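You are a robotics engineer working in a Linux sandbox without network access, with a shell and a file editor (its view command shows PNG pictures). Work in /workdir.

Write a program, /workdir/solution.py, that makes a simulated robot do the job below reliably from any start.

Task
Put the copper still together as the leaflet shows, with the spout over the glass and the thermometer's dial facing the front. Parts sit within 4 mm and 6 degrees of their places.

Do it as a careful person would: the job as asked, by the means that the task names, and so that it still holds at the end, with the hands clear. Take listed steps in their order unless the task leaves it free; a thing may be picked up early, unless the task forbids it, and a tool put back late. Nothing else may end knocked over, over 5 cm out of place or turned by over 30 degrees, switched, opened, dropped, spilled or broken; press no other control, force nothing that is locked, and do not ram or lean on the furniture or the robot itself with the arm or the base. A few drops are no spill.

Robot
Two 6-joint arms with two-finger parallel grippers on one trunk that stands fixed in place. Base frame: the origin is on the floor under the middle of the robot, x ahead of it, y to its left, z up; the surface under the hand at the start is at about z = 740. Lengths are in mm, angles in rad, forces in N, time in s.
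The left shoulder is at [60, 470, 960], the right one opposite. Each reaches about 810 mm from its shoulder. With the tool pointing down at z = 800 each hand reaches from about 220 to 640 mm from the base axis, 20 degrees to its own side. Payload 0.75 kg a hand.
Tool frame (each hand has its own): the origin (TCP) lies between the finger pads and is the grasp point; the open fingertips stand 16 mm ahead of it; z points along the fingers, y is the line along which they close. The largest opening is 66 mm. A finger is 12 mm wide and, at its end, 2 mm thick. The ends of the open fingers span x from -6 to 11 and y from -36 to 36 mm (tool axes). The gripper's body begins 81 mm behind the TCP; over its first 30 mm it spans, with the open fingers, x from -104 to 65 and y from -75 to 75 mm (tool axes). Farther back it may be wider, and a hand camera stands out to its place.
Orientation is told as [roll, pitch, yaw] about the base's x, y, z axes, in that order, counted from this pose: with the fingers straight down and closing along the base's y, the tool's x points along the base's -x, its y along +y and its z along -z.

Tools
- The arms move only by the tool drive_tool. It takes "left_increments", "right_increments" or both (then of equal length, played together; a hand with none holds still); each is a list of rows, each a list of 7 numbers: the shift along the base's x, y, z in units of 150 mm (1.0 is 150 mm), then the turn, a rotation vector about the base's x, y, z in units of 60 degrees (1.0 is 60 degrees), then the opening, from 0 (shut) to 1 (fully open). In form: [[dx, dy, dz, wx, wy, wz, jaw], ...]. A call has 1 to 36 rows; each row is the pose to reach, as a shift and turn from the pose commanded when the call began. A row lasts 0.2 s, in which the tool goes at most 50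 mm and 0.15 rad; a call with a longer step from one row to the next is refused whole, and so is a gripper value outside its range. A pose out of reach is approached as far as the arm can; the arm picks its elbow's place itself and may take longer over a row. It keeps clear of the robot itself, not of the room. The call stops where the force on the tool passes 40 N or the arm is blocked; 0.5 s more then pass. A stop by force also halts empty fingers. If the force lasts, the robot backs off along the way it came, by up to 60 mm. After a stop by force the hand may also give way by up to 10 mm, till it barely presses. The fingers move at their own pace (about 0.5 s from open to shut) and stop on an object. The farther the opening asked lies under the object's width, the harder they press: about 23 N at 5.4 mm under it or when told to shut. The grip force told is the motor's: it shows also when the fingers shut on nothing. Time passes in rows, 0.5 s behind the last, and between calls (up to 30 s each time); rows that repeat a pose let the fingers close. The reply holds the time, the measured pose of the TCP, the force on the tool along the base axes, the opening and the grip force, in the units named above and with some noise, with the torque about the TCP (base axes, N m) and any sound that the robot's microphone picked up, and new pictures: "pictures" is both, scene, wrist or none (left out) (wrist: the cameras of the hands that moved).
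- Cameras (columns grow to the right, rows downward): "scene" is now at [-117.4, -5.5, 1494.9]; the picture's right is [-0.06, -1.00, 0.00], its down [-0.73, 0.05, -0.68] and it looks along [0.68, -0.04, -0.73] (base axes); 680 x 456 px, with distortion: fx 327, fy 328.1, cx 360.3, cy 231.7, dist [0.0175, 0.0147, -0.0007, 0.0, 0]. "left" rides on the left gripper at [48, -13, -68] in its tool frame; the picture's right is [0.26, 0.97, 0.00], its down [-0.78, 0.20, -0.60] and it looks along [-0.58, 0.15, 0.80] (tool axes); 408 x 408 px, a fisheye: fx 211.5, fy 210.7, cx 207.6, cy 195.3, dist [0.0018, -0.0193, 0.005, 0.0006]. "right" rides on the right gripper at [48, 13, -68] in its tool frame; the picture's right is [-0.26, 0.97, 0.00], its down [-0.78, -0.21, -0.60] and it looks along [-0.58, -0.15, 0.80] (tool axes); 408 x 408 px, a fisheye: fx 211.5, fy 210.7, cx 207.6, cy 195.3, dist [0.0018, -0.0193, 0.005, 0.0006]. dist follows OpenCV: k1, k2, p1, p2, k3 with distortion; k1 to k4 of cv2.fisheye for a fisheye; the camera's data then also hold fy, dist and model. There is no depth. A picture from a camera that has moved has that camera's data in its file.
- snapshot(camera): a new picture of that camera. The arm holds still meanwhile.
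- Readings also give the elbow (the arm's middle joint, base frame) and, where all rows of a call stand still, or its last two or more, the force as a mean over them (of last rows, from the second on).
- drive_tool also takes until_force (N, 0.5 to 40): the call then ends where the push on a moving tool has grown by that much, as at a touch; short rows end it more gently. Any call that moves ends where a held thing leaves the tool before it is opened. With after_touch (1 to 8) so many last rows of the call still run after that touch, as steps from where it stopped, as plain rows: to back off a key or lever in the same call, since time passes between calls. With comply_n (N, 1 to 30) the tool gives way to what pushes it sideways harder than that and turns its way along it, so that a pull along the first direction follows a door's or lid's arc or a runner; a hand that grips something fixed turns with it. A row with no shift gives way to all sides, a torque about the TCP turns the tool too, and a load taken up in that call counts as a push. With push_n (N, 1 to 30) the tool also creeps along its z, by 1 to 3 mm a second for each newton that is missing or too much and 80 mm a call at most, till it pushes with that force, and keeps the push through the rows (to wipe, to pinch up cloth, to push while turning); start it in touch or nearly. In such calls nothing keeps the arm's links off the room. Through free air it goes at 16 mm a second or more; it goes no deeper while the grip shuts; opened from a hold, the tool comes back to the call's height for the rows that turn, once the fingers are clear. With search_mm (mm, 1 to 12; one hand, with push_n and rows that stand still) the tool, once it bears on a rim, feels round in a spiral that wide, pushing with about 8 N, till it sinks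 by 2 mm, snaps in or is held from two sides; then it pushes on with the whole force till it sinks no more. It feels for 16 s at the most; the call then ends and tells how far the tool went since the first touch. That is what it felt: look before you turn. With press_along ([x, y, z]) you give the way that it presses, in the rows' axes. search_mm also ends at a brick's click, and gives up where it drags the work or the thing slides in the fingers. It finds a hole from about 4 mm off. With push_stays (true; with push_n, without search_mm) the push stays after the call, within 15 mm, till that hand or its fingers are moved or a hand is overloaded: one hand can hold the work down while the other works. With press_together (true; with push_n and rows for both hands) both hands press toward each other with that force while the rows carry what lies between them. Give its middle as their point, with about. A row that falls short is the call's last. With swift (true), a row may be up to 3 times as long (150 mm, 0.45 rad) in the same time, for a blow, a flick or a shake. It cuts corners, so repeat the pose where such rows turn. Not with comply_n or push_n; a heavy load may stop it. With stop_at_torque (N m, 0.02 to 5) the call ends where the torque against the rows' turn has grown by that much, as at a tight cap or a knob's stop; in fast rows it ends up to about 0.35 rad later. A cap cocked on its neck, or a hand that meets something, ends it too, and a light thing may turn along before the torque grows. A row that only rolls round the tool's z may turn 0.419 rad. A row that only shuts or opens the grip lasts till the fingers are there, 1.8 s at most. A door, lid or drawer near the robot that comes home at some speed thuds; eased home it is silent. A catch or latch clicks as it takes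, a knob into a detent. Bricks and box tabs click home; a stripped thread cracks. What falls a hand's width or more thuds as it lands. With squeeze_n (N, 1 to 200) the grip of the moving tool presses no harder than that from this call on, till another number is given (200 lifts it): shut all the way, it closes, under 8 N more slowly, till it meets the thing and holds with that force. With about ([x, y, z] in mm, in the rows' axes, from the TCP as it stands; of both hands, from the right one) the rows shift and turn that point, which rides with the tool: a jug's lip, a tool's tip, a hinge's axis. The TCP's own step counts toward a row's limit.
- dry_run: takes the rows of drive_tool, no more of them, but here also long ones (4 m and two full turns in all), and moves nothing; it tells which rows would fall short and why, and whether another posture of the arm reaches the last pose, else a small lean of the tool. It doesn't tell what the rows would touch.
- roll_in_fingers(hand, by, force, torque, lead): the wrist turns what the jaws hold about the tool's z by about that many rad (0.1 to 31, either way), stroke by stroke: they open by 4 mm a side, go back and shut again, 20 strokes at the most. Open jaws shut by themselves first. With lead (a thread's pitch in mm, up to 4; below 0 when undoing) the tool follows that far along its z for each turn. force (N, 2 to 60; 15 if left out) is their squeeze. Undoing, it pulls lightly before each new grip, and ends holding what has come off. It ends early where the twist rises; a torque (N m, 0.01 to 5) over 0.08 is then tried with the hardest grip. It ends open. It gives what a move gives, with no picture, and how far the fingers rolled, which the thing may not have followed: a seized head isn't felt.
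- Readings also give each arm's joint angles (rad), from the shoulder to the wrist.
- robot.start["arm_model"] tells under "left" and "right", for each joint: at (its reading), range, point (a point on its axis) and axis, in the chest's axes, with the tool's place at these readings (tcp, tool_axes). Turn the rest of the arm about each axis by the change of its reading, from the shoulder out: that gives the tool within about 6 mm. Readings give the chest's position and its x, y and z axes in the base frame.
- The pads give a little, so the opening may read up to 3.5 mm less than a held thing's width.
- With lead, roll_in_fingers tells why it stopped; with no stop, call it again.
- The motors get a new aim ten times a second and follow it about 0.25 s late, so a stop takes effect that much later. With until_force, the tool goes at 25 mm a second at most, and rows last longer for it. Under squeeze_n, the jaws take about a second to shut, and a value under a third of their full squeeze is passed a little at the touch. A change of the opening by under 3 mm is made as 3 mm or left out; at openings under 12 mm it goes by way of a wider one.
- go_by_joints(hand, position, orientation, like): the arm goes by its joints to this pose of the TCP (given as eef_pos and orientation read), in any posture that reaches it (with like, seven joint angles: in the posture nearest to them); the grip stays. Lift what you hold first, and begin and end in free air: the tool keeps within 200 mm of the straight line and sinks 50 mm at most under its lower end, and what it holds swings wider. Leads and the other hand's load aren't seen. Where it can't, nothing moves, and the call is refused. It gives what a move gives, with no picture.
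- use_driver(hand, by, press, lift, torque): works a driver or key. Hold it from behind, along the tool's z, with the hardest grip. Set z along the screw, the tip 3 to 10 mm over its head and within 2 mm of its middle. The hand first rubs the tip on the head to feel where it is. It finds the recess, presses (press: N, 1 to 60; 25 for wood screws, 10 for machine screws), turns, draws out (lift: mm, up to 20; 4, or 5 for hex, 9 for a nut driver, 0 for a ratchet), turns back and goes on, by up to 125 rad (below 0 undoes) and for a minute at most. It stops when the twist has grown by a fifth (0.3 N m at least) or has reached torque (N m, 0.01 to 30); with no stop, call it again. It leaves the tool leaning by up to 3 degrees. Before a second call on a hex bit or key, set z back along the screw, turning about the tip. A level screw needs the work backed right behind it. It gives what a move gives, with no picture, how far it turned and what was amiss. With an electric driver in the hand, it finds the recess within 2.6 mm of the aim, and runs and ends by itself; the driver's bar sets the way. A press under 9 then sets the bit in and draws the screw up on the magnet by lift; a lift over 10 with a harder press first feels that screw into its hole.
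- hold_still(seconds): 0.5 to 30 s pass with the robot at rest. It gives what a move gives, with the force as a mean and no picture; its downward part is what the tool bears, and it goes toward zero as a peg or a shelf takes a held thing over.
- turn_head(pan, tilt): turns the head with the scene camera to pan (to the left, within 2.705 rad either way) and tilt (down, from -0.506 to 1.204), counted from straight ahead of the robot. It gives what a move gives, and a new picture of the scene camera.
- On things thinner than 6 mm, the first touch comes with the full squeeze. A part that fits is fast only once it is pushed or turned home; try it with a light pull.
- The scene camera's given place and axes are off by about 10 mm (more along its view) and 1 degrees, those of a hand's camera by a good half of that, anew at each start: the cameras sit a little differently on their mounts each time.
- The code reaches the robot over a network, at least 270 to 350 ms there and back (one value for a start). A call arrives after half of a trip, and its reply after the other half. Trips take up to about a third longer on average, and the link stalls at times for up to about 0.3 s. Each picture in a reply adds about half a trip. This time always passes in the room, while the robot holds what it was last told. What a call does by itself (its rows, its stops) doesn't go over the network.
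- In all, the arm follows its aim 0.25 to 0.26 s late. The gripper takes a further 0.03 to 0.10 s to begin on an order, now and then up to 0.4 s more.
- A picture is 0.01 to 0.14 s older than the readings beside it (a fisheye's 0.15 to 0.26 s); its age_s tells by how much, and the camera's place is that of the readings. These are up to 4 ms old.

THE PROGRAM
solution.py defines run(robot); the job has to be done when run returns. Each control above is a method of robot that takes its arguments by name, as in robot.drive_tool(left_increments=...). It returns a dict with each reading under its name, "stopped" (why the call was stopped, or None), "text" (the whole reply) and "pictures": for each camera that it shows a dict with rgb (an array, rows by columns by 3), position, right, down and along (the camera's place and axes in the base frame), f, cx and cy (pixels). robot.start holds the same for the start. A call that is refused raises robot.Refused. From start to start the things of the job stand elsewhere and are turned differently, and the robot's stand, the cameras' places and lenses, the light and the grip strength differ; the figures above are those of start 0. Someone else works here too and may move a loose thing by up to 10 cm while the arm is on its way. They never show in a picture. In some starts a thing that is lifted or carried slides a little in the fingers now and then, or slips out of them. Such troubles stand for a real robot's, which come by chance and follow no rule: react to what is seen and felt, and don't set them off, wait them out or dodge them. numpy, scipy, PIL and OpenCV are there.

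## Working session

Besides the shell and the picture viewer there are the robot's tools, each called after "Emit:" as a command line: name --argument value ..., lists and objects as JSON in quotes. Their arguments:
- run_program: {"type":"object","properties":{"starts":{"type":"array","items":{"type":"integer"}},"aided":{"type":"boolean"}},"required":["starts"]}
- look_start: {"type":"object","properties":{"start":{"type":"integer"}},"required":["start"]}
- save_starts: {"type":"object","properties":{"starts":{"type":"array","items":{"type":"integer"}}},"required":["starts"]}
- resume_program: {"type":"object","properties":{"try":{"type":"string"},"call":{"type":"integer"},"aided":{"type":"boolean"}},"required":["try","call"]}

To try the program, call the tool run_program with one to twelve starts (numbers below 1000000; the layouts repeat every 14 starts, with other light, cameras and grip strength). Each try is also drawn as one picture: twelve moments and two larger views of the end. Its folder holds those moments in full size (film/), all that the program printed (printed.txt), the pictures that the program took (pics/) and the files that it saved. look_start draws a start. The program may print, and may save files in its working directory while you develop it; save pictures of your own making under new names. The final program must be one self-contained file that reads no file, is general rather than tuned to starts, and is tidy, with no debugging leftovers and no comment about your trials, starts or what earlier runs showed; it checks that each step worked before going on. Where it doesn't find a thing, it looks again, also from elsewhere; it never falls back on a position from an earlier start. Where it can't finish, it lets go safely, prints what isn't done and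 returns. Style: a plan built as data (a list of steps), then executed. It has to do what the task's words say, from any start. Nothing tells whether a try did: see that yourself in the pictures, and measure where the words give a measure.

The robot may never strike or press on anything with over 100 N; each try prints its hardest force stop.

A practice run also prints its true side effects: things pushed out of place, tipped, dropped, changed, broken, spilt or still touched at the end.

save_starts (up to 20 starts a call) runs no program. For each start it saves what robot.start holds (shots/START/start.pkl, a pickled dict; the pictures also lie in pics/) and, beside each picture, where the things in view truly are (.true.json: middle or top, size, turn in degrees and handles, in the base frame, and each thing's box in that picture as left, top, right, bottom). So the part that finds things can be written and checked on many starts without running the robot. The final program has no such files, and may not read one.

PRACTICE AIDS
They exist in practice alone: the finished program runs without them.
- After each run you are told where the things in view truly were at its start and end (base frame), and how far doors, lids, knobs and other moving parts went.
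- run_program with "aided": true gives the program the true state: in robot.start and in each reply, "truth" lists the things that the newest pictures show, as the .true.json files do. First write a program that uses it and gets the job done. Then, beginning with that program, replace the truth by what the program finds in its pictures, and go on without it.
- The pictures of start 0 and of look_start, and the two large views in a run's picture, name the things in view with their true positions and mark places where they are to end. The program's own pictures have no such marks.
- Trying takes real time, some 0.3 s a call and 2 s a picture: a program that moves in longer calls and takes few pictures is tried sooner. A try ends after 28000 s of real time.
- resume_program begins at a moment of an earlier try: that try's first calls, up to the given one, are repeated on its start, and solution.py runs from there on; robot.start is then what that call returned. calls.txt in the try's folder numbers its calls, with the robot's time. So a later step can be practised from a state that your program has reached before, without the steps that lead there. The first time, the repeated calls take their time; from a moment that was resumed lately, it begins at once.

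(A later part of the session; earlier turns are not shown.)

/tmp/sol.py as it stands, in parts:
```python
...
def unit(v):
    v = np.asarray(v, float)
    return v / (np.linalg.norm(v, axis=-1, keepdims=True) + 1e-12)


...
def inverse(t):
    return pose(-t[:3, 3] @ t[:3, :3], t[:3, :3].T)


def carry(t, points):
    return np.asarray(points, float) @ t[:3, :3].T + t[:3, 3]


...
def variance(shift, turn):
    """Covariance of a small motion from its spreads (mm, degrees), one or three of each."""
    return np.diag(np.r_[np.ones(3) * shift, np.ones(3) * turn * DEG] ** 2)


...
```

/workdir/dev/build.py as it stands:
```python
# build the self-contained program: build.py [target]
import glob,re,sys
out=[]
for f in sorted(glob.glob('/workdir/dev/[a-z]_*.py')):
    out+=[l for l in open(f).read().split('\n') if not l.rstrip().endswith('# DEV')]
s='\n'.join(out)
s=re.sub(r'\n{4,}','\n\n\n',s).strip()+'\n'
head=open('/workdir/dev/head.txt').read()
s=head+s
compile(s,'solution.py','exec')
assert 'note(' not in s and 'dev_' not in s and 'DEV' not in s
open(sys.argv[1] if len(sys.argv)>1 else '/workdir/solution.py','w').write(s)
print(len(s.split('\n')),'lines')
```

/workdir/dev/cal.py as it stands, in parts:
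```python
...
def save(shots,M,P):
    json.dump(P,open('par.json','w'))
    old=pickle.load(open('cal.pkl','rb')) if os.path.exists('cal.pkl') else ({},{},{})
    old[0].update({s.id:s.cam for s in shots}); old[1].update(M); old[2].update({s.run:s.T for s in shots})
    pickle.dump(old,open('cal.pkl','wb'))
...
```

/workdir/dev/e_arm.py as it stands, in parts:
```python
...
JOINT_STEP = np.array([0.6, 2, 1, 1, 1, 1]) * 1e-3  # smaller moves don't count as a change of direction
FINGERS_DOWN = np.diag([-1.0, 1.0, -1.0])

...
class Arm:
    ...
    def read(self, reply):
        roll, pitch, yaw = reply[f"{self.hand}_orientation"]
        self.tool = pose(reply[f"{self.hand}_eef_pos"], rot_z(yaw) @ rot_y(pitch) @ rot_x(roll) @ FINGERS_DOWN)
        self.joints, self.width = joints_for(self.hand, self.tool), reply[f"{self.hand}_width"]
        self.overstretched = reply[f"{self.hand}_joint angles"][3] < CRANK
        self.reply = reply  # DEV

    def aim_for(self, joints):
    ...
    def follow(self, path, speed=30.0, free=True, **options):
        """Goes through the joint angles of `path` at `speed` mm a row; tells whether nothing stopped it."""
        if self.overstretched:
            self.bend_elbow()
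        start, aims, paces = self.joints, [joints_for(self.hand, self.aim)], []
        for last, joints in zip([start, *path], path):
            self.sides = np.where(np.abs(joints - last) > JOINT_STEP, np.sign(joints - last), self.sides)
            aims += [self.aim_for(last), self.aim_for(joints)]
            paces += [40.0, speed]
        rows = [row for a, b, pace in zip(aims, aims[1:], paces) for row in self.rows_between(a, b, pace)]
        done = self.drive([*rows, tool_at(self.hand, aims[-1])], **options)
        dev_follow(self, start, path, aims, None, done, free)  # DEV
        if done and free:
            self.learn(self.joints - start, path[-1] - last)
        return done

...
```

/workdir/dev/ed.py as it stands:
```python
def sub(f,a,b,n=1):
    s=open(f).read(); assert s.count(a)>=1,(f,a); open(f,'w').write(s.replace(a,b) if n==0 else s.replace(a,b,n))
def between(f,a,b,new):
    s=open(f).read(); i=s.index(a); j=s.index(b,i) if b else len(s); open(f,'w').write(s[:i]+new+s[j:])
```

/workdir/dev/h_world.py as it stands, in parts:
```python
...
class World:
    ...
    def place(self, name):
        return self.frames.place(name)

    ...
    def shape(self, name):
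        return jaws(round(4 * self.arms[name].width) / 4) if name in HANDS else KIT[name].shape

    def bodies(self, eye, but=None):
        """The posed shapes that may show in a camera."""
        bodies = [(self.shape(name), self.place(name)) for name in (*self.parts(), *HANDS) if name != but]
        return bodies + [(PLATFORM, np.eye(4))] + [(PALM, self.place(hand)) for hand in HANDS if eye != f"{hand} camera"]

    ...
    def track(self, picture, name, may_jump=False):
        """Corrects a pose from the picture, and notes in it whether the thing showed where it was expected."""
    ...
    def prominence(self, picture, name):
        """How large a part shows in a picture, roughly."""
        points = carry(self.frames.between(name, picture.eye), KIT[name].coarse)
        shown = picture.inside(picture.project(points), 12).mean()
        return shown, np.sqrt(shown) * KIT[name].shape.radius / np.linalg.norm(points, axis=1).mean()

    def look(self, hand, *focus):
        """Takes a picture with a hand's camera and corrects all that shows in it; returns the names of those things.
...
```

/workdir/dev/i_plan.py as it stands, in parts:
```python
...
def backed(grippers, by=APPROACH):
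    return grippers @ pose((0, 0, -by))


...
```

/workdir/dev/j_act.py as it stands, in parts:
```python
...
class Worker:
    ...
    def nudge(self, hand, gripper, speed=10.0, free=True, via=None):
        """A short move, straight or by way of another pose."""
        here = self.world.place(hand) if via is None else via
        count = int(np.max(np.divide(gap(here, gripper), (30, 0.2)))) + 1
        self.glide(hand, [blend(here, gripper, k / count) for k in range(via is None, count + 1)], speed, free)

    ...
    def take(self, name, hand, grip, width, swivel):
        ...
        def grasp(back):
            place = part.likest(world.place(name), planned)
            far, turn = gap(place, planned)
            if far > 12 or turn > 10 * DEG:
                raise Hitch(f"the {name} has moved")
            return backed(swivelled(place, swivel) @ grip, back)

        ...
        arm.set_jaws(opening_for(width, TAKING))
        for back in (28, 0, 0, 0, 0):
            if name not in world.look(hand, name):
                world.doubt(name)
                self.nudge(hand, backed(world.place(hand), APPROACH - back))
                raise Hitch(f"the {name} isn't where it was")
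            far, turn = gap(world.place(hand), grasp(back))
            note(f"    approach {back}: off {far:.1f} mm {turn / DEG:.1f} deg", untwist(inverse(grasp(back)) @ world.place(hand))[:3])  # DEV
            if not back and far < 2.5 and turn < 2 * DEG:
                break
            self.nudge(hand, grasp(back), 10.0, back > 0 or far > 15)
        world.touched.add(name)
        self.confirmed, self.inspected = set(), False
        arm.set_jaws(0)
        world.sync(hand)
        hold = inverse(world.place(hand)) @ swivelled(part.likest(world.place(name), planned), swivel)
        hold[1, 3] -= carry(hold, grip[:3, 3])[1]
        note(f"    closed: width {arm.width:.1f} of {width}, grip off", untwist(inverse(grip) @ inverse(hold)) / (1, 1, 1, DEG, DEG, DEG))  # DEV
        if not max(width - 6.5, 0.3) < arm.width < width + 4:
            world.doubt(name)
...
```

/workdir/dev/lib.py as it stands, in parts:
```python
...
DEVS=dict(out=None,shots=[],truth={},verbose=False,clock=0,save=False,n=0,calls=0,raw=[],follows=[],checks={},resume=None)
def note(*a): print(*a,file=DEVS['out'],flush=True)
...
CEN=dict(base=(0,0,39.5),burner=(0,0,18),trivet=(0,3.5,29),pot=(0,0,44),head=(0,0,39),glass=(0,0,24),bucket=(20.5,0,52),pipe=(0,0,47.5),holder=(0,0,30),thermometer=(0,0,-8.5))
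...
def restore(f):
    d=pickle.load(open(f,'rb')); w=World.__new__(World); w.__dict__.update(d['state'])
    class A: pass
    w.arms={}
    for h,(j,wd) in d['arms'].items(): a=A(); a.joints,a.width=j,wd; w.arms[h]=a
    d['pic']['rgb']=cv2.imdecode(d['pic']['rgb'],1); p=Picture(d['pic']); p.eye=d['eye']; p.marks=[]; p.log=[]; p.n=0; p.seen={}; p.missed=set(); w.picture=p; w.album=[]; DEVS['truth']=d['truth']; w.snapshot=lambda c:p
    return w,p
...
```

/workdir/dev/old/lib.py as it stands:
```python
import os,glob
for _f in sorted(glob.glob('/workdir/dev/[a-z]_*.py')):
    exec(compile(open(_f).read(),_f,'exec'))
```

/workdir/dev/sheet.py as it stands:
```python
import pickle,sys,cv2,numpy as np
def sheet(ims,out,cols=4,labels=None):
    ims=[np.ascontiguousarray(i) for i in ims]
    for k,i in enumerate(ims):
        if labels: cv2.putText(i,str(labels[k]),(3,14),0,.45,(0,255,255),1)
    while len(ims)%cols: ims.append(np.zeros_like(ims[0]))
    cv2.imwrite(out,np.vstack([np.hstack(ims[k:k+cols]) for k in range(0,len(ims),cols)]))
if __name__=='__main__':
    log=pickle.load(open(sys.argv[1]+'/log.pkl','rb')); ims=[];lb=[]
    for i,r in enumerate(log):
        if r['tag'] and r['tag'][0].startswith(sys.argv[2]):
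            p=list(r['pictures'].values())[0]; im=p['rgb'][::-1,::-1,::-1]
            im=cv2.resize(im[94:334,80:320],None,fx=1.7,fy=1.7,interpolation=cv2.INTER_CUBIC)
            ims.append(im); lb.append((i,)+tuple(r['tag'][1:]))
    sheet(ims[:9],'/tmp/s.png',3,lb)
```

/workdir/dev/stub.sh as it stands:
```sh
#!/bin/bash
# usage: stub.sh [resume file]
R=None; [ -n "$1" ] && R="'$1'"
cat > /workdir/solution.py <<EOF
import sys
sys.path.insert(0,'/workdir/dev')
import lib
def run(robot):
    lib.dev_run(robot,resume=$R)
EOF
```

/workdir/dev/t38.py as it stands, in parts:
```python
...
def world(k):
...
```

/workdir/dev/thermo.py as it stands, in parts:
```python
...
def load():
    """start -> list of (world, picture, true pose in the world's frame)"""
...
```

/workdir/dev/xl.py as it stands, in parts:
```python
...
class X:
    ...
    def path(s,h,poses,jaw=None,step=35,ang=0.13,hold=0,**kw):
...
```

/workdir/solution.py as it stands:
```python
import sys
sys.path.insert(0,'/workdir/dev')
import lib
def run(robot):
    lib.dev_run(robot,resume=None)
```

```bash
cd /workdir/dev; cat zo.py; python zo.py 023_96 thermometer 30mm 0,0,-6 113 116 121 122; cat c_pic.py | sed -n 1,147p
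```

```text
# zoom overlay: zo.py 017_49 name mm n n n  -> undistorted crop round the part (or a local point), raw + overlay
from lib import *
import sys
from sheet import sheet
DEVS['out']=open('/dev/null','w')
ims=[];lb=[];pt=None;size=390
for a in sys.argv[1:]:
    if '_' in a: d=glob.glob('/workdir/runs/'+a.replace('_','_start'))[0]; continue
    if a.isalpha(): name=a; mm=KIT[a].shape.radius*1.2; pt=KIT[a].shape.centre; continue
    if a.endswith('mm'): mm=float(a[:-2]); continue
    if ',' in a: pt=np.array(eval(a),float); continue
    w,p=restore(f'{d}/w{int(a):03d}.pkl'); w.look(p.eye.split()[0]); cam=w.place(p.eye); T=w.place(name)
    c=carry(inverse(cam),carry(T,pt)); z=unit(c); x=unit(np.cross(z,cam[2,:3])) if abs(z@cam[2,:3])<.97 else unit(np.cross([0,1,0],z)); y=np.cross(z,x)
    v,u=np.mgrid[-mm:mm:size*1j,-mm:mm:size*1j]; px=p.project(c+u[...,None]*x+v[...,None]*y).astype(np.float32)
    im=np.ascontiguousarray(cv2.remap(p.rgb,px,None,cv2.INTER_CUBIC).clip(0,255).astype(np.uint8)[:,:,::-1])
    for n in w.parts():
        if n=='leaflet': continue
        e=Edges(p,cam,KIT[n].shape,w.place(n),w.bodies(p.eye),900); q=carry(inverse(cam),e.points); q=q*(np.linalg.norm(c)/(q@z))[:,None]-c
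        for s in np.c_[q@x,q@y]: cv2.circle(im,tuple((((s+mm)/2/mm*(size-1))*8).round().astype(int)),6,(0,255,0) if n==name else (255,255,0),-1,cv2.LINE_AA,3)
    ims.append(im); lb.append(f'{d[-3:]}#{a} d{np.linalg.norm(c):.0f}')
sheet(ims,'/workdir/pics/s.png',3,lb)

# ---------------------------------------------------------------- pictures

TONE_SCALE = np.array([0.45, 0.09, 0.16])
TONES, TONE_SPREADS = np.array(list(LOOKS.values())).transpose(1, 0, 2) / TONE_SCALE


def tone(rgb):
    """Brightness and two hue measures, scaled by how much they tend to vary on one thing."""
    r, g, b = np.moveaxis(np.log(np.maximum(rgb, 0) + 14.0), -1, 0)
    return np.stack([(r + g) / 2, r - g, g - b], -1) / TONE_SCALE.astype(np.float32)


class Picture:
    def __init__(self, data):
        self.rgb = np.asarray(data["rgb"], np.float32)
        self.focal = np.array([data["f"], data.get("fy", data["f"])])
        self.middle = np.array([data["cx"], data["cy"]])
        self.dist, self.fisheye = np.array(data["dist"], float), data["model"] == "fisheye"
        axes = np.c_[data["right"], data["down"], data["along"]]
        self.told = pose(data["position"], Rotation.from_matrix(axes).as_matrix())

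    def project(self, points):
        """Pixels of points given in the camera's frame."""
        xy, z, k = points[..., :2], points[..., 2:], self.dist
        if self.fisheye:
            r = np.linalg.norm(xy, axis=-1, keepdims=True) + 1e-9
            a = np.arctan2(r, z)
            return self.middle + self.focal * xy / r * a * np.polyval([*k[::-1], 1], np.minimum(a * a, 2))
        xy = xy / np.maximum(z, 1.0)
        r2 = np.sum(xy * xy, -1, keepdims=True)
        skew = 2 * xy * (xy @ k[[3, 2]])[..., None] + r2 * k[[3, 2]]
        return self.middle + self.focal * (xy * np.polyval([k[4], k[1], k[0], 1], r2) + skew)

    def inside(self, pixels, margin=3):
        size = np.array(self.rgb.shape[1::-1])
        ok = np.all((pixels > margin) & (pixels < size - 1 - margin), -1)
        if self.fisheye:
            ok &= np.linalg.norm((pixels - self.middle) / self.focal, axis=-1) < 1.03 - margin / self.focal[0]
        return ok

    def sample(self, pixels, image=None):
        flat = pixels.reshape(-1, 2).astype(np.float32)
        grid = np.resize(flat, (len(flat) // 1024 + 1, 1024, 2))
        image = self.rgb if image is None else image
        found = cv2.remap(image, grid, None, cv2.INTER_LINEAR, borderMode=cv2.BORDER_REPLICATE)
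        return found.reshape(grid[..., 0].size, -1)[:len(flat)].reshape(*pixels.shape[:-1], -1)

    def ridges(self):
        """For each of twelve directions, how far an edge across it stands out from the picture's grain (0 to 1)."""
        tones = cv2.GaussianBlur(tone(self.rgb), (0, 0), 0.9)
        slopes = np.array([cv2.Sobel(tones, -1, 1, 0), cv2.Sobel(tones, -1, 0, 1)])
        slopes /= np.median(np.hypot(*slopes[:, 60:-60:3, 60:-60:3]), (0, 1)) + 0.01
        steep = np.array([np.linalg.norm(np.tensordot(around(a)[:2].astype(np.float32), slopes, 1), axis=-1)
                          for a in np.arange(12) * np.pi / 12])
        steep = np.maximum(steep - np.roll(steep, 6, 0), 0)
        steep = np.maximum(steep - [cv2.GaussianBlur(layer, (0, 0), 3) for layer in steep], 0)
        near = cv2.getStructuringElement(cv2.MORPH_CROSS, (3, 3))
        return np.array([cv2.GaussianBlur(cv2.dilate(layer / (layer + 2), near), (0, 0), 0.6) for layer in steep], np.float16)

    def ridge(self, pixels, normals):
        """How clearly an edge of any colour runs across these normals at these pixels."""
        layer = np.round(np.arctan2(normals[..., 1], normals[..., 0]) / np.pi * 12).astype(int) % 12
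        u, v = np.moveaxis(np.clip(pixels + 0.5, 0, np.array(self.rgb.shape[1::-1]) - 1).astype(int), -1, 0)
        return self.ridges[layer, v, u].astype(np.float32)


def cast_all(bodies, eye, rays):
    """First hits among the posed shapes; the background counts as table."""
    depth, paint = np.full(len(rays), np.inf), np.zeros(len(rays), int)
    for shape, place in bodies:
        reach, hit = shape.cast(carry(inverse(place), eye), rays @ place[:3, :3])
        nearer = reach < depth
        depth[nearer], paint[nearer] = reach[nearer], hit[nearer]
    return depth, paint


class Edges:
    """The edges that one posed shape should show in a picture."""

    def __init__(self, picture, camera, shape, place, bodies, most=260):
        eye, view = camera[:3, 3], inverse(camera)
        points, across, outward = shape.outline(carry(inverse(place), eye))
        points, across, outward = carry(place, points), across @ place[:3, :3].T, outward @ place[:3, :3].T
        pixels = picture.project(carry(view, points))
        keep = np.flatnonzero(picture.inside(pixels, 5) & (points[:, 2] > TABLE_Z - 30))
        cells = np.c_[pixels[keep] / 2, across[keep] * 1.2, np.linalg.norm(points[keep] - eye, axis=1) / 6]
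        keep = keep[np.sort(np.unique(np.round(cells), axis=0, return_index=True)[1])]
        keep = keep[np.linspace(0, len(keep) - 1, min(len(keep), 3 * most)).astype(int)]
        probes = points[keep] + 0.8 * np.stack([outward[keep], -across[keep], across[keep]]) - eye
        depth, paint = (a.reshape(3, -1) for a in cast_all(bodies, eye, unit(probes.reshape(-1, 3))))
        contrast = TONES[paint[1]] - TONES[paint[2]]
        reach = np.linalg.norm(probes[0], axis=1)
        shown = (depth[0] > reach - 1.5) & (depth[2] > reach - 12) & (np.linalg.norm(contrast, axis=1) > 0.2)
        shown = np.flatnonzero(shown & ~(np.isin(paint[1], ELUSIVE) & (paint[2] == MATERIAL["paper"]) & (place[2, 3] < TABLE_Z + 75)))
        shown = shown[np.linspace(0, len(shown) - 1, min(len(shown), most)).astype(int)]
        keep, self.contrast, self.elusive = keep[shown], contrast[shown], np.isin(paint[1, shown], ELUSIVE)
        self.keep, self.trace = keep, shape.trace  # DEV
        self.points, self.pixels = points[keep], pixels[keep]
        along = picture.project(carry(view, self.points + np.cross(across[keep], unit(self.points - eye)) * 0.1))
        step = (picture.project(carry(view, self.points + across[keep] * 0.1)) - self.pixels) / 0.1
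        normal = unit((along - self.pixels) @ [[0, 1], [-1, 0]])
        scale = np.sum(normal * step, 1, keepdims=True)
        self.normal = normal * np.sign(scale)
        self.pull = across[keep] * np.abs(scale)  # pixels across the edge for each mm that it shifts

    def __len__(self):
        return len(self.points)

    def search(self, picture, reach):
        """Finds colour steps of the expected kind across each edge: offsets (px) and strengths (0 to 1)."""
        steps = np.arange(-reach - 2, reach + 2.1, 0.5)
        line = self.pixels[:, None] + steps[:, None] * self.normal[:, None]
        aside = (self.normal @ [[0, 1], [-1, 0]])[:, None]
        colour = sum(picture.sample(line + k * aside) for k in (-1, 0, 1)) / 3
        rise = colour[:, 3:-3] * 0
        for k in (1, 2):
            rise += colour[:, 3 + k:colour.shape[1] - 3 + k] - colour[:, 3 - k:-3 - k]
        slope = np.sqrt(rise.mean(-1) ** 2 + 6 * rise.var(-1))
        tones = tone(colour)
        change = tones[:, :-8] - tones[:, 8:]
        size = np.linalg.norm(self.contrast, axis=1, keepdims=True)
        match = np.einsum("nkc,nc->nk", change, self.contrast / size)
        unsigned = np.linalg.norm(change, axis=-1)
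        match = np.where(size > 1, np.maximum(match, 0) ** 1.5 / np.sqrt(unsigned + 1e-6), 0.7 * unsigned)
        before, here, after = slope[:, :-2], slope[:, 1:-1], slope[:, 2:]
        strength = np.minimum(match / np.clip(0.45 * size, 0.6, 2.0), 1) ** 2 * np.minimum(here / 25, 1)
        if self.elusive.any():
            ridge = picture.ridge(line[self.elusive, 4:-4], self.normal[self.elusive, None])
            strength[self.elusive] = np.clip((ridge - 0.15) / 0.35, 0, 1)
        strength *= (here > before) & (here >= after) & picture.inside(line[:, 4:-4])
        offset = steps[4:-4] + 0.25 * (after - before) / np.maximum(2 * here - before - after, 1e-6)
        best = np.argsort(-strength, axis=1)[:, :reach // 2 + 2]
        self.offsets = np.take_along_axis(np.clip(offset, -99, 99), best, 1)
        self.strengths = np.take_along_axis(strength, best, 1)

    def support(self, shift, width, some=slice(None)):
        """How well each edge is borne out if it lies `shift` px from where it was expected."""
        return np.max(self.strengths[some] * np.exp(-0.5 * ((self.offsets[some] - shift[..., None]) / width) ** 2), -1)

    def pair(self, shift, width):
        """The offset that each edge most likely has, and the trust in it."""
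        odds = self.strengths * np.exp(-0.5 * ((self.offsets - shift[:, None]) / width) ** 2)
        total = odds.sum(1)
        return np.sum(odds * self.offsets, 1) / (total + 1e-12), total / (total + 0.2)
```

View /workdir/pics/s.png

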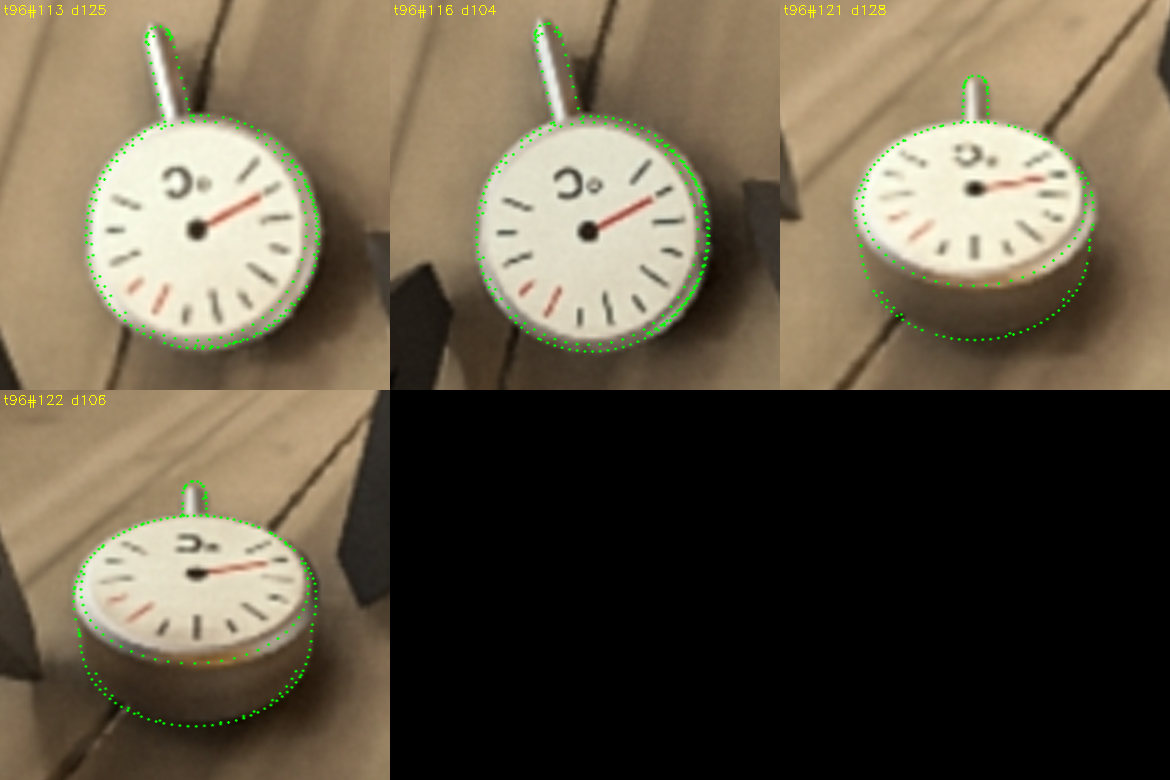

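```bash
cd /workdir/dev; cat f_track.py
```

```text
# ---------------------------------------------------------------- keeping track of where things are

SWAY = variance(0.6, 0.22)  # the share of an arm's error that changes with its posture
MOUNT = variance((6, 5, 7), 0.6)  # how far a hand's camera may sit from where it is said to
FIT_ERROR = variance(0.25, 0.35)
POOR_SUPPORT, GOOD_SUPPORT, FIRM_SUPPORT, MOST_SURPRISE = 0.22, 0.33, 0.45, 5.0
FINGER_SUPPORT, TURN_VOTES = 0.55, 2.5
TRIAL_STARTS = np.random.default_rng(0).normal(size=(900, 6)) * np.linspace(0, 1.6, 900)[:, None] ** 0.5


class Frames:
    """Kalman filter over a tree of frames. Each stands at parent @ given @ own, of which `own` is estimated."""

    def __init__(self):
        self.parent, self.given, self.own, self.slot = {}, {}, {}, {}
        self.cov = np.zeros((0, 0))

    def put(self, name, parent, place, cov):
        """Starts the estimate of a frame afresh; `place` counts from its parent."""
        if name not in self.slot:
            self.slot[name] = slice(len(self.cov), len(self.cov) + 6)
            self.cov = np.pad(self.cov, (0, 6))
        slot = self.slot[name]
        self.cov[slot], self.cov[:, slot] = 0, 0
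        self.cov[slot, slot] = cov
        self.parent[name], self.given[name], self.own[name] = parent, np.eye(4), place

    def loosen(self, name, cov):
        self.cov[self.slot[name], self.slot[name]] += cov

    def respin(self, name, turn):
        """Tells the same estimate in axes that are turned by `turn`."""
        slot, back = self.slot[name], transfer(inverse(turn))
        self.own[name] = self.own[name] @ turn
        self.cov[slot] = back @ self.cov[slot]
        self.cov[:, slot] = self.cov[:, slot] @ back.T

    def fade(self, name, keep, cov):
        """Lets a passing error die away to the share `keep`, while a new one of size `cov` takes over."""
        self.own[name] = twist(keep * untwist(self.own[name]))
        self.cov[self.slot[name]] *= keep
        self.cov[:, self.slot[name]] *= keep
        self.loosen(name, (1 - keep ** 2) * cov)

    def place(self, name):
        return np.eye(4) if name is None else self.place(self.parent[name]) @ self.given[name] @ self.own[name]

    def between(self, name, other):
        return inverse(self.place(other)) @ self.place(name)

    def leverage(self, name, other):
        """How the errors of all frames move `name` against `other`, told in the frame `name`."""
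        rows = np.zeros((6, len(self.cov)))
        for frame, sign in ((name, 1), (other, -1)):
            while frame:
                rows[:, self.slot[frame]] += sign * transfer(self.place(frame))
                frame = self.parent[frame]
        return transfer(inverse(self.place(name))) @ rows

    def spread(self, name, other):
        rows = self.leverage(name, other)
        return rows @ self.cov @ rows.T

    def update(self, name, other, seen, weight, pull):
        """Takes in that `name` is near `seen` against `other`; a motion m from there costs m'Wm / 2 - pull'm."""
        soften = np.linalg.inv(np.eye(6) + weight @ FIT_ERROR)
        weight, pull, rows = soften @ weight, soften @ pull, self.leverage(name, other)
        cross, before, step = self.cov @ rows.T, dict(self.own), np.zeros(len(self.cov))
        gain = cross @ np.linalg.inv(np.eye(6) + weight @ rows @ cross)
        for _ in range(3):
            step = gain @ (pull - weight @ (untwist(inverse(seen) @ self.between(name, other)) - rows @ step))
            self.own = {frame: own @ twist(step[self.slot[frame]]) for frame, own in before.items()}
        self.cov -= gain @ weight @ cross.T
        self.cov = (self.cov + self.cov.T) / 2


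class Fit:
    """The pose at which a shape's edges best agree with a picture, given where it is expected."""

    def __init__(self, picture, camera, shape, others, expected, cov, start=None):
        self.place, self.support, self.count, self.surprise = expected if start is None else start, 0.0, 0, 0.0
        self.turn_votes = np.zeros(3)  # how many of the edges that tell the turn about each axis bear the fit out
        cov = cov + FIT_ERROR
        prior = np.linalg.inv(cov)
        roam = cov if start is None else np.linalg.inv(prior + np.linalg.inv(variance(5, 5)))
        for _ in range(4):
            edges = Edges(picture, camera, shape, self.place, [*others, (shape, self.place)])
            if len(edges) < 14:
                self.support, self.count = 0.0, 0
                return
            lever = np.c_[edges.pull, np.cross(edges.points - self.place[:3, 3], edges.pull)]
            rows = (lever.reshape(-1, 3) @ self.place[:3, :3]).reshape(-1, 6)
            reach = int(np.clip(3 * np.percentile(np.sum(rows @ roam * rows, 1), 85) ** 0.5, 3, 26))
            edges.search(picture, reach)
            mean = untwist(inverse(self.place) @ expected)
            width = max(reach / 7, 1.5)
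            starts = self.best_starts(edges, rows, roam, width) if reach > 4 else [np.zeros(6)]
            _, step, shift, weight, pull = max((self.settle(edges, rows, mean, prior, s, width) for s in starts),
                                               key=lambda result: result[0])
            self.at = self.place  # DEV
            self.place, self.weight, self.pull = self.place @ twist(step), weight, pull - weight @ step
            borne_out = edges.support(shift, 1.0)
            self.support, self.count = borne_out.mean(), len(edges)
            self.shows_turn = np.sum(rows[:, 5] ** 2 * (borne_out - GOOD_SUPPORT)) > 60
            self.turn_votes = (borne_out - GOOD_SUPPORT) @ (np.abs(rows[:, 3:]) > 12 * np.linalg.norm(edges.pull, axis=1)[:, None])
            self.surprise = np.sqrt((step - mean) @ prior @ (step - mean))
            self.edges = edges  # DEV
            if np.percentile(np.abs(shift), 90) < 1.5:
                return
            roam = np.linalg.inv(prior + weight / 30)

    @property
    def votes(self):
        return (self.support - GOOD_SUPPORT) * self.count

    @staticmethod
    def best_starts(edges, rows, roam, width):
        trials = TRIAL_STARTS @ np.linalg.cholesky(roam).T
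        some = slice(None, None, len(edges) // 70 + 1)
        scores = edges.support(trials @ rows[some].T, 1.3 * width, some).mean(1)
        return [trials[0], *trials[np.argsort(-scores)[:4]]]

    @staticmethod
    def settle(edges, rows, mean, prior, start, width):
        """Pairs edges and solves in turn. Two more unknowns let the outline swell by size and by glare."""
        rows = np.c_[rows, 0.2 * np.linalg.norm(edges.pull, axis=1), 0.15 * np.clip(edges.contrast[:, 0], -1, 1)]
        step, firm = np.r_[start, 0, 0], np.eye(8)
        firm[:6, :6] = prior
        for width in np.geomspace(1.3 * width, 0.9, 7):
            offset, trust = edges.pair(rows @ step, width)
            weighted = rows * (trust / (2 + 4 * width ** 2))[:, None]
            weight, pull = weighted.T @ rows, weighted.T @ offset
            step = np.linalg.solve(weight + firm, pull + np.r_[prior @ mean, 0, 0])
        shift, stray = rows @ step, step[:6] - mean
        score = edges.support(shift, 1.2).sum() / 3 - stray @ prior @ stray / 2
        spare = weight[:6, 6:] @ np.linalg.inv(weight[6:, 6:] + np.eye(2))
        return score, step[:6], shift, weight[:6, :6] - spare @ weight[6:, :6], pull[:6] - spare @ pull[6:]
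```

```bash
cd /workdir/dev; cat > t52.py <<'EOF'
# depth bias of thermometer fits against truth, by side
from lib import *
import sys,re
DEVS['out']=open('/dev/null','w')
R=[]
for r in sorted(sum([glob.glob('../runs/'+a) for a in sys.argv[1:]],[])):
    for l in open(r+'/out.txt'):
        m=re.match(r'\s+#(\d+) c(\d+) ([lr]) .*ther (\d\.\d+)',l)
        if not m or float(m.group(4))<0.5: continue
        w,p=restore(f'{r}/w{int(m.group(1)):03d}.pkl')
        if 'thermometer' not in DEVS['truth'] or 'thermometer' not in w.trust: continue
        t=DEVS['truth']['thermometer']; hand=p.eye.split()[0]
        if w.frames.parent['thermometer'] in HANDS: held=1
        else: held=0
        T=w.place('thermometer'); tr=w.trust.pop('thermometer'); par=w.frames.parent['thermometer']
        if held: 
            w.trust['thermometer']=tr
        w.look(hand) if not held else [w.track(p,n) for n in ('base','pipe') if w.prominence(p,n)[1]>.09]
        w.trust['thermometer']=tr; cam=w.place(p.eye); T=w.place('thermometer')
        d=np.linalg.norm(T[:3,3]-cam[:3,3])
        if d>150: continue
        f=Fit(p,cam,KIT['thermometer'].shape,w.bodies(p.eye,'thermometer'),T,variance(5,1.5))
        v=unit(T[:3,3]-cam[:3,3]); e=(carry(f.place,CEN['thermometer'])-t['centre'])@v; e0=(carry(T,CEN['thermometer'])-t['centre'])@v
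        side=unit(carry(inverse(T),cam[:3,3]))[1]
        R.append((held,side,d,e,e0,f.support,w.dial_odds))
R=np.array(R); np.save('/tmp/r52.npy',R)
for held in (0,1):
  for a,b in ((-1,-.85),(-.85,-.6),(-.6,-.3),(-.3,.3),(.3,.6),(.6,.85),(.85,1)):
    s=R[(R[:,0]==held)&(R[:,1]>=a)&(R[:,1]<b)&(R[:,5]>.5)]
    if len(s): print(held,a,b,len(s),'d %.0f'%s[:,2].mean(),'free fit %.1f +- %.1f'%(np.median(s[:,3]),s[:,3].std()),'estimate %.1f +- %.1f'%(np.median(s[:,4]),s[:,4].std()))
EOF
time python t52.py '019*' '021*' '022*'
```

```text
0 -1 -0.85 16 d 113 free fit 2.9 +- 5.3 estimate 0.4 +- 4.5
0 -0.85 -0.6 65 d 139 free fit 2.4 +- 5.2 estimate 1.8 +- 4.4
0 -0.6 -0.3 2 d 140 free fit -2.1 +- 0.1 estimate -3.2 +- 1.1
0 -0.3 0.3 464 d 116 free fit 0.2 +- 3.0 estimate -0.3 +- 2.8
0 0.3 0.6 3 d 137 free fit -9.0 +- 6.3 estimate -9.1 +- 6.2
0 0.6 0.85 35 d 137 free fit -1.6 +- 6.8 estimate -0.7 +- 7.0
0 0.85 1 16 d 123 free fit -1.1 +- 2.6 estimate -0.4 +- 2.2
1 -1 -0.85 21 d 94 free fit -2.6 +- 4.9 estimate -5.3 +- 6.3
1 -0.85 -0.6 25 d 105 free fit 2.8 +- 1.7 estimate 2.6 +- 1.6
1 -0.6 -0.3 2 d 106 free fit 1.6 +- 0.1 estimate 2.1 +- 0.0
1 -0.3 0.3 568 d 93 free fit -0.6 +- 2.7 estimate -0.5 +- 2.6
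1 0.6 0.85 9 d 91 free fit 3.3 +- 8.2 estimate 3.4 +- 7.9
1 0.85 1 31 d 97 free fit -1.7 +- 2.6 estimate -1.1 +- 2.9
real	4m41.202s
user	4m28.682s
sys	0m11.873s
```

```bash
cd /workdir/dev; python - <<'EOF'
import pickle,glob,numpy as np
F=[];big=[]
for r in sorted(glob.glob('../runs/02[123]*')):
    raw,fol=pickle.load(open(r+'/raw.pkl','rb')); R={c:x for c,k,kw,x in raw}
    for f in fol:
        x=R.get(f['call'])
        if x is None or f['hand']+'_contact_force' not in x: continue
        v=x[f['hand']+'_contact_force']
        if f['free'] and not f['held']: F.append(v)
    for c,k,kw,x in raw:
        for h in ('left','right'):
            v=x.get(h+'_contact_force')
            if v is not None and h+'_increments' in kw and np.linalg.norm(v)>24: big.append((r[-11:],c,h,v,'jaw' if 'squeeze_n' in kw else ''))
F=np.array(F); print(len(F),np.percentile(F[:,2],[0,1,50,99,99.9,100]),np.percentile(np.linalg.norm(F,axis=1),[50,99,100]))
print(len(big)); [print(b) for b in big[:40]]
EOF
```

```text
2354 [-6.5 -5.1  2.3  5.3  6.4 24.4] [ 5.58838052 15.14946951 25.96016179]
4
('023_start96', 283, 'right', [3.6, -8.1, 24.4], '')
('023_start96', 285, 'right', [1.5, -12.9, 35.2], '')
('023_start96', 287, 'right', [0.7, -11.8, 34.4], '')
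('023_start96', 289, 'right', [0.3, -13.1, 35.8], '')
```

```bash
cd /workdir/dev; cat > /tmp/e2.py <<'EOF'
from ed import *
sub('e_arm.py', '''        self.reply = reply  # DEV
''', '''        self.propped = reply[f"{self.hand}_contact_force"][2] > TOUCH
        self.reply = reply  # DEV
''')
sub('e_arm.py', '''FINGERS_DOWN = np.diag''', '''TOUCH = 9.0  # an upward force that friction alone doesn't give
FINGERS_DOWN = np.diag''')
sub('e_arm.py', '''        if done and free:
''', '''        if done and free and not self.propped:
''')
sub('j_act.py', '''            if not back and far < 2.5 and turn < 2 * DEG:
                break
            self.nudge(hand, grasp(back), 10.0, back > 0 or far > 15)
''', '''            if not back and (arm.propped or far < 2.5 and turn < 2 * DEG):
                break
            self.nudge(hand, grasp(back), 10.0, back > 0 or far > 15)
        for _ in range(4):
            if arm.propped:
                note("    propped", arm.reply[f"{hand}_contact_force"])  # DEV
                self.nudge(hand, backed(world.place(hand), 0.7), 4.0, False)
''')
EOF
PYTHONPATH=. python /tmp/e2.py; python build.py /tmp/s.py; ./stub.sh; grep -c . ../solution.py
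```

```text
2345 lines
5
```

```bash
cd /workdir/dev; python build.py; wc -l ../solution.py; cd /tmp && python -c "
import time;t=time.time()
import sys;sys.path.insert(0,'/workdir');import solution;print(time.time()-t)"; rm -rf /workdir/__pycache__
```

```text
2345 lines
2344 ../solution.py
1.5946743488311768
```

Emit:
run_program --starts '[97,98,99,100]'

```text
start 97: the program ran to its end; ended at 1611 s after 412 calls; force stops 0; side effects: none; picture: runs/024_start97/film.png
truly, at the start (base frame, mm): still base middle [346.0, -73.0, 779.0], turned -98.0 degrees; spirit burner middle [652.0, -91.0, 758.0], turned 1.0 degrees; iron trivet middle [618.0, 169.0, 769.0], turned -124.0 degrees; copper pot middle [329.0, 238.0, 784.0], turned -24.0 degrees; onion head middle [513.0, 339.0, 779.0], turned 95.0 degrees; tasting glass middle [457.0, -424.0, 764.0], turned -114.0 degrees; cooling bucket middle [311.0, -387.0, 792.0], turned 17.0 degrees; swan neck pipe middle [654.0, -253.0, 799.0], turned -104.0 degrees; dial thermometer middle [626.0, -415.0, 766.0], turned -131.0 degrees
truly, at the end (base frame, mm): still base middle [347.0, -68.0, 779.0], turned -99.0 degrees; iron trivet middle [363.0, 15.0, 777.0], turned -99.0 degrees; copper pot middle [360.0, 16.0, 842.0], turned 81.0 degrees; onion head middle [360.0, 17.0, 913.0], turned -34.0 degrees; tasting glass middle [327.0, -198.0, 780.0], turned -33.0 degrees; cooling bucket middle [336.0, -143.0, 864.0], turned -98.0 degrees; swan neck pipe middle [456.0, -88.0, 758.0], turned -163.0 degrees; dial thermometer middle [626.0, -415.0, 766.0], turned -131.0 degrees
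While trying to put the burner in its place: the burner doesn't go into its place
While trying to put the pipe in its place: no hand can move the pipe
While trying to put the pipe in its place: no hand can move the pipe
While trying to put the pipe in its place: no hand can move the pipe
While trying to put the pipe in its place: no hand can move the pipe
While trying to put the pipe in its place: no hand can move the pipe
While trying to put the pipe in its place: no hand can move the pipe
While trying to put the pipe in its place: no hand can move the pipe
While trying to put the pipe in its place: no hand can move the pipe
While trying to put the pipe in its place: no hand can move the pipe
While trying to put the pipe in its place: no hand can move the pipe
While trying to put the pipe in its place: no hand can move the pipe
While trying to put the pipe in its place: no hand can move the pipe
While trying to put the pipe in its place: no hand can move the pipe
While trying to put the pipe in its place: no hand can move the pipe
While trying to put the pipe in its place: no hand can move the pipe
Not done: put the pipe in its place
Not done: put the thermometer in its place
Not done: check the whole still

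start 98: the program ran to its end; ended at 1022 s after 409 calls; force stops 0; side effects: none; picture: runs/024_start98/film.png
truly, at the start (base frame, mm): still base middle [359.0, -82.0, 779.0], turned 87.0 degrees; spirit burner middle [326.0, 295.0, 758.0], turned 93.0 degrees; iron trivet middle [711.0, 192.0, 769.0], turned -51.0 degrees; copper pot middle [454.0, 178.0, 784.0], turned 4.0 degrees; onion head middle [617.0, 353.0, 779.0], turned -132.0 degrees; tasting glass middle [383.0, -504.0, 764.0], turned 141.0 degrees; cooling bucket middle [442.0, -356.0, 792.0], turned -63.0 degrees; swan neck pipe middle [643.0, -277.0, 799.0], turned -85.0 degrees; dial thermometer middle [799.0, -394.0, 753.0], turned 160.0 degrees; pipe holder middle [645.0, -305.0, 770.0], turned -85.0 degrees
truly, at the end (base frame, mm): still base middle [360.0, -52.0, 779.0], turned 88.0 degrees; spirit burner middle [358.0, -138.0, 774.0], turned -160.0 degrees; iron trivet middle [355.0, -137.0, 777.0], turned 88.0 degrees; copper pot middle [359.0, -137.0, 842.0], turned 89.0 degrees; onion head middle [360.0, -137.0, 913.0], turned -114.0 degrees; tasting glass middle [364.0, 80.0, 780.0], turned 9.0 degrees; cooling bucket middle [361.0, 24.0, 864.0], turned 88.0 degrees; swan neck pipe middle [361.0, -66.0, 951.0], turned 90.0 degrees; dial thermometer middle [361.0, -106.0, 1011.0], turned 88.0 degrees
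While trying to put the pot in its place: the pot doesn't go into its place
While trying to put the burner in its place: the left arm was stopped
While trying to put the head in its place: the head doesn't go into its place

start 99: the program ran to its end; ended at 672 s after 280 calls; force stops 0; side effects: none; picture: runs/024_start99/film.png
truly, at the start (base frame, mm): still base middle [458.0, 39.0, 779.0], turned -27.0 degrees; spirit burner middle [593.0, 364.0, 758.0], turned 80.0 degrees; iron trivet middle [751.0, 337.0, 769.0], turned -134.0 degrees; copper pot middle [462.0, 324.0, 784.0], turned -177.0 degrees; onion head middle [564.0, 474.0, 779.0], turned -2.0 degrees; tasting glass middle [419.0, -256.0, 764.0], turned -95.0 degrees; cooling bucket middle [747.0, -346.0, 792.0], turned -67.0 degrees; swan neck pipe middle [614.0, -245.0, 799.0], turned -92.0 degrees; dial thermometer middle [610.0, -367.0, 778.0], turned -92.0 degrees; pipe holder middle [613.0, -273.0, 770.0], turned -92.0 degrees
truly, at the end (base frame, mm): still base middle [458.0, 39.0, 779.0], turned -27.0 degrees; iron trivet middle [386.0, 75.0, 777.0], turned -147.0 degrees; copper pot middle [384.0, 77.0, 842.0], turned 153.0 degrees; onion head middle [384.0, 78.0, 913.0], turned 71.0 degrees; tasting glass middle [576.0, -20.0, 780.0], turned 134.0 degrees; cooling bucket middle [525.0, 4.0, 864.0], turned -28.0 degrees; swan neck pipe middle [445.0, 45.0, 951.0], turned -27.0 degrees; dial thermometer middle [410.0, 63.0, 1011.0], turned -26.0 degrees

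start 100: the program ran to its end; ended at 3721 s after 1003 calls; force stops 0; side effects: none; picture: runs/024_start100/film.png
truly, at the start (base frame, mm): still base middle [452.0, -56.0, 779.0], turned 0.0 degrees; spirit burner middle [623.0, 147.0, 758.0], turned 140.0 degrees; iron trivet middle [526.0, 309.0, 769.0], turned 143.0 degrees; copper pot middle [322.0, 326.0, 784.0], turned -116.0 degrees; onion head middle [725.0, 322.0, 779.0], turned -59.0 degrees; tasting glass middle [404.0, -383.0, 764.0], turned -124.0 degrees; cooling bucket middle [445.0, -262.0, 792.0], turned 70.0 degrees; swan neck pipe middle [636.0, -257.0, 799.0], turned -80.0 degrees; dial thermometer middle [706.0, -367.0, 766.0], turned -138.0 degrees; pipe holder middle [640.0, -284.0, 770.0], turned -80.0 degrees
truly, at the end (base frame, mm): still base middle [453.0, -56.0, 779.0], turned 0.0 degrees; spirit burner middle [412.0, -8.0, 774.0], turned 108.0 degrees; iron trivet middle [526.0, 309.0, 769.0], turned 143.0 degrees; copper pot middle [322.0, 326.0, 784.0], turned -116.0 degrees; onion head middle [725.0, 322.0, 779.0], turned -59.0 degrees; tasting glass middle [404.0, -383.0, 764.0], turned -124.0 degrees; cooling bucket middle [445.0, -262.0, 792.0], turned 70.0 degrees; swan neck pipe middle [636.0, -257.0, 799.0], turned -80.0 degrees; dial thermometer middle [706.0, -367.0, 766.0], turned -138.0 degrees
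While trying to put the burner in its place: the burner has slipped out of the fingers
While trying to put the burner in its place: the burner can't be found
While trying to put the burner in its place: the burner can't be found
While trying to put the burner in its place: the burner can't be found
While trying to put the burner in its place: the burner can't be found
While trying to put the burner in its place: the burner can't be found
While trying to put the burner in its place: the burner can't be found
While trying to put the burner in its place: the burner can't be found
While trying to put the burner in its place: the burner can't be found
While trying to put the burner in its place: the burner can't be found
While trying to put the burner in its place: the burner can't be found
While trying to put the burner in its place: the burner can't be found
While trying to put the burner in its place: the burner can't be found
While trying to put the burner in its place: the burner can't be found
While trying to put the burner in its place: the burner can't be found
While trying to put the burner in its place: the burner can't be found
Not done: put the burner in its place
Not done: put the trivet in its place
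Not done: put the pot in its place
Not done: put the head in its place
Not done: put the glass in its place
Not done: put the bucket in its place
Not done: put the pipe in its place
Not done: put the thermometer in its place
Not done: check the whole still
```

```bash
cd /workdir; cp solution.py dev/fallback_024.py.txt
ls runs/024_start97 runs/024_start97/pics | head -30; head -5 runs/024_start97/calls.txt; cat dev/vs.py dev/sheet.py
```

```text
runs/024_start97:
calls.txt
film
film.png
pics
printed.txt
solution.py

runs/024_start97/pics:
000_left.json
000_left.png
000_right.json
000_right.png
000_scene.json
000_scene.png
004_scene.json
004_scene.png
005_scene.json
005_scene.png
009_left.json
009_left.png
013_left.json
013_left.png
017_left.json
017_left.png
023_right.json
023_right.png
027_right.json
027_right.png
030_right.json
1 5.2 s drive_tool
2 9.1 s drive_tool
3 10.6 s turn_head
4 11.1 s snapshot
5 21.8 s drive_tool
import sys,cv2,glob
from sheet import sheet
ims=[];lb=[];d=None
for a in sys.argv[1:]:
    if '_' in a: d=glob.glob('/workdir/runs/'+a.replace('_','_start'))[0]; continue
    ims.append(cv2.imread(f'{d}/v{int(a):03d}.jpg')); lb.append(d[-3:]+'#'+a)
k=len(ims); sz=816 if k<=2 else 600 if k<=4 else 470
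sheet([cv2.resize(i,(sz,sz),interpolation=cv2.INTER_AREA) for i in ims],'/workdir/pics/s.png',min(k,2 if k<=4 else 3),lb)
import pickle,sys,cv2,numpy as np
def sheet(ims,out,cols=4,labels=None):
    ims=[np.ascontiguousarray(i) for i in ims]
    for k,i in enumerate(ims):
        if labels: cv2.putText(i,str(labels[k]),(3,14),0,.45,(0,255,255),1)
    while len(ims)%cols: ims.append(np.zeros_like(ims[0]))
    cv2.imwrite(out,np.vstack([np.hstack(ims[k:k+cols]) for k in range(0,len(ims),cols)]))
if __name__=='__main__':
    log=pickle.load(open(sys.argv[1]+'/log.pkl','rb')); ims=[];lb=[]
    for i,r in enumerate(log):
        if r['tag'] and r['tag'][0].startswith(sys.argv[2]):
            p=list(r['pictures'].values())[0]; im=p['rgb'][::-1,::-1,::-1]
            im=cv2.resize(im[94:334,80:320],None,fx=1.7,fy=1.7,interpolation=cv2.INTER_CUBIC)
            ims.append(im); lb.append((i,)+tuple(r['tag'][1:]))
    sheet(ims[:9],'/tmp/s.png',3,lb)
```

View /workdir/runs/024_start97/film.png

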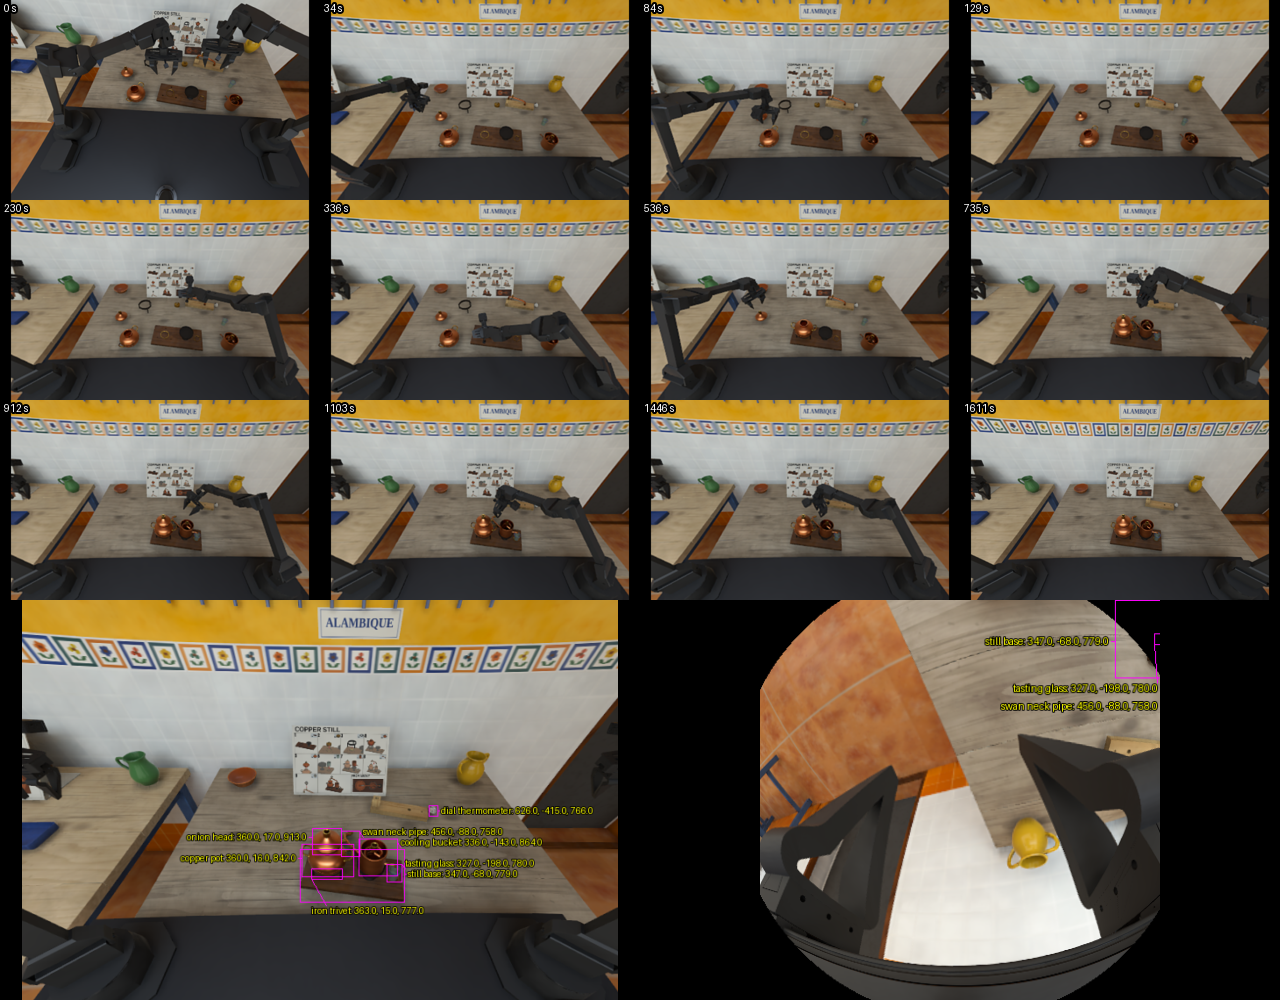

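```bash
cd /workdir/dev; cat > ps.py <<'EOF'
# sheet of a run's own pictures: ps.py 024_97 first last [step]  (call numbers)
import sys,cv2,glob,os,numpy as np
from sheet import sheet
d=glob.glob('/workdir/runs/'+sys.argv[1].replace('_','_start'))[0]; a,b=int(sys.argv[2]),int(sys.argv[3]); st=int(sys.argv[4]) if len(sys.argv)>4 else 1
fs=[f for f in sorted(glob.glob(d+'/pics/*.png'),key=lambda f:int(os.path.basename(f).split('_')[0])) if a<=int(os.path.basename(f).split('_')[0])<=b][::st][:20]
k=len(fs); cols=3 if k<=6 else 4 if k<=12 else 5; sz={3:408,4:330,5:280}[cols]
ims=[cv2.imread(f) for f in fs]; ims=[cv2.resize(i[::-1,::-1][30:378,30:378] if i.shape[0]==i.shape[1] else i[:,112:568],(sz,sz),interpolation=cv2.INTER_AREA) for i in ims]
sheet(ims,'/workdir/pics/s.png',cols,[os.path.basename(f)[:-4] for f in fs])
EOF
awk '$2>690 && $2<900' ../runs/024_start97/calls.txt | tr '\n' ';' | sed 's/ s drive_tool/d/g; s/ s snapshot/s/g'; echo; ls ../runs/024_start97/pics/*.png | wc -l
```

```text
305 691.6d;306 692.0s;307 693.6d;308 696.1d;309 696.4s;310 703.7d;311 704.1s;312 706.2d;313 706.7s;314 709.4d;315 709.8s;316 711.8d;317 713.2d;318 713.6s;319 716.2d;320 716.6s;321 718.8d;322 720.4d;323 720.8s;324 723.6d;325 724.0s;326 726.2d;327 726.7s;328 728.5d;329 731.0d;330 731.3s;331 735.0d;332 736.9d;333 737.2s;334 754.0d;335 760.4d;336 763.1d;337 763.5s;338 778.5d;339 779.0s;340 797.9d;341 803.8d;342 804.2s;343 820.4d;344 820.8s;345 826.9d;346 827.3s;347 845.5d;348 845.8s;349 864.0d;350 864.5s;351 894.3d;352 894.7s;
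172
```

```bash
cd /workdir/dev; python ps.py 024_97 300 340
```

```text
(no output)
```

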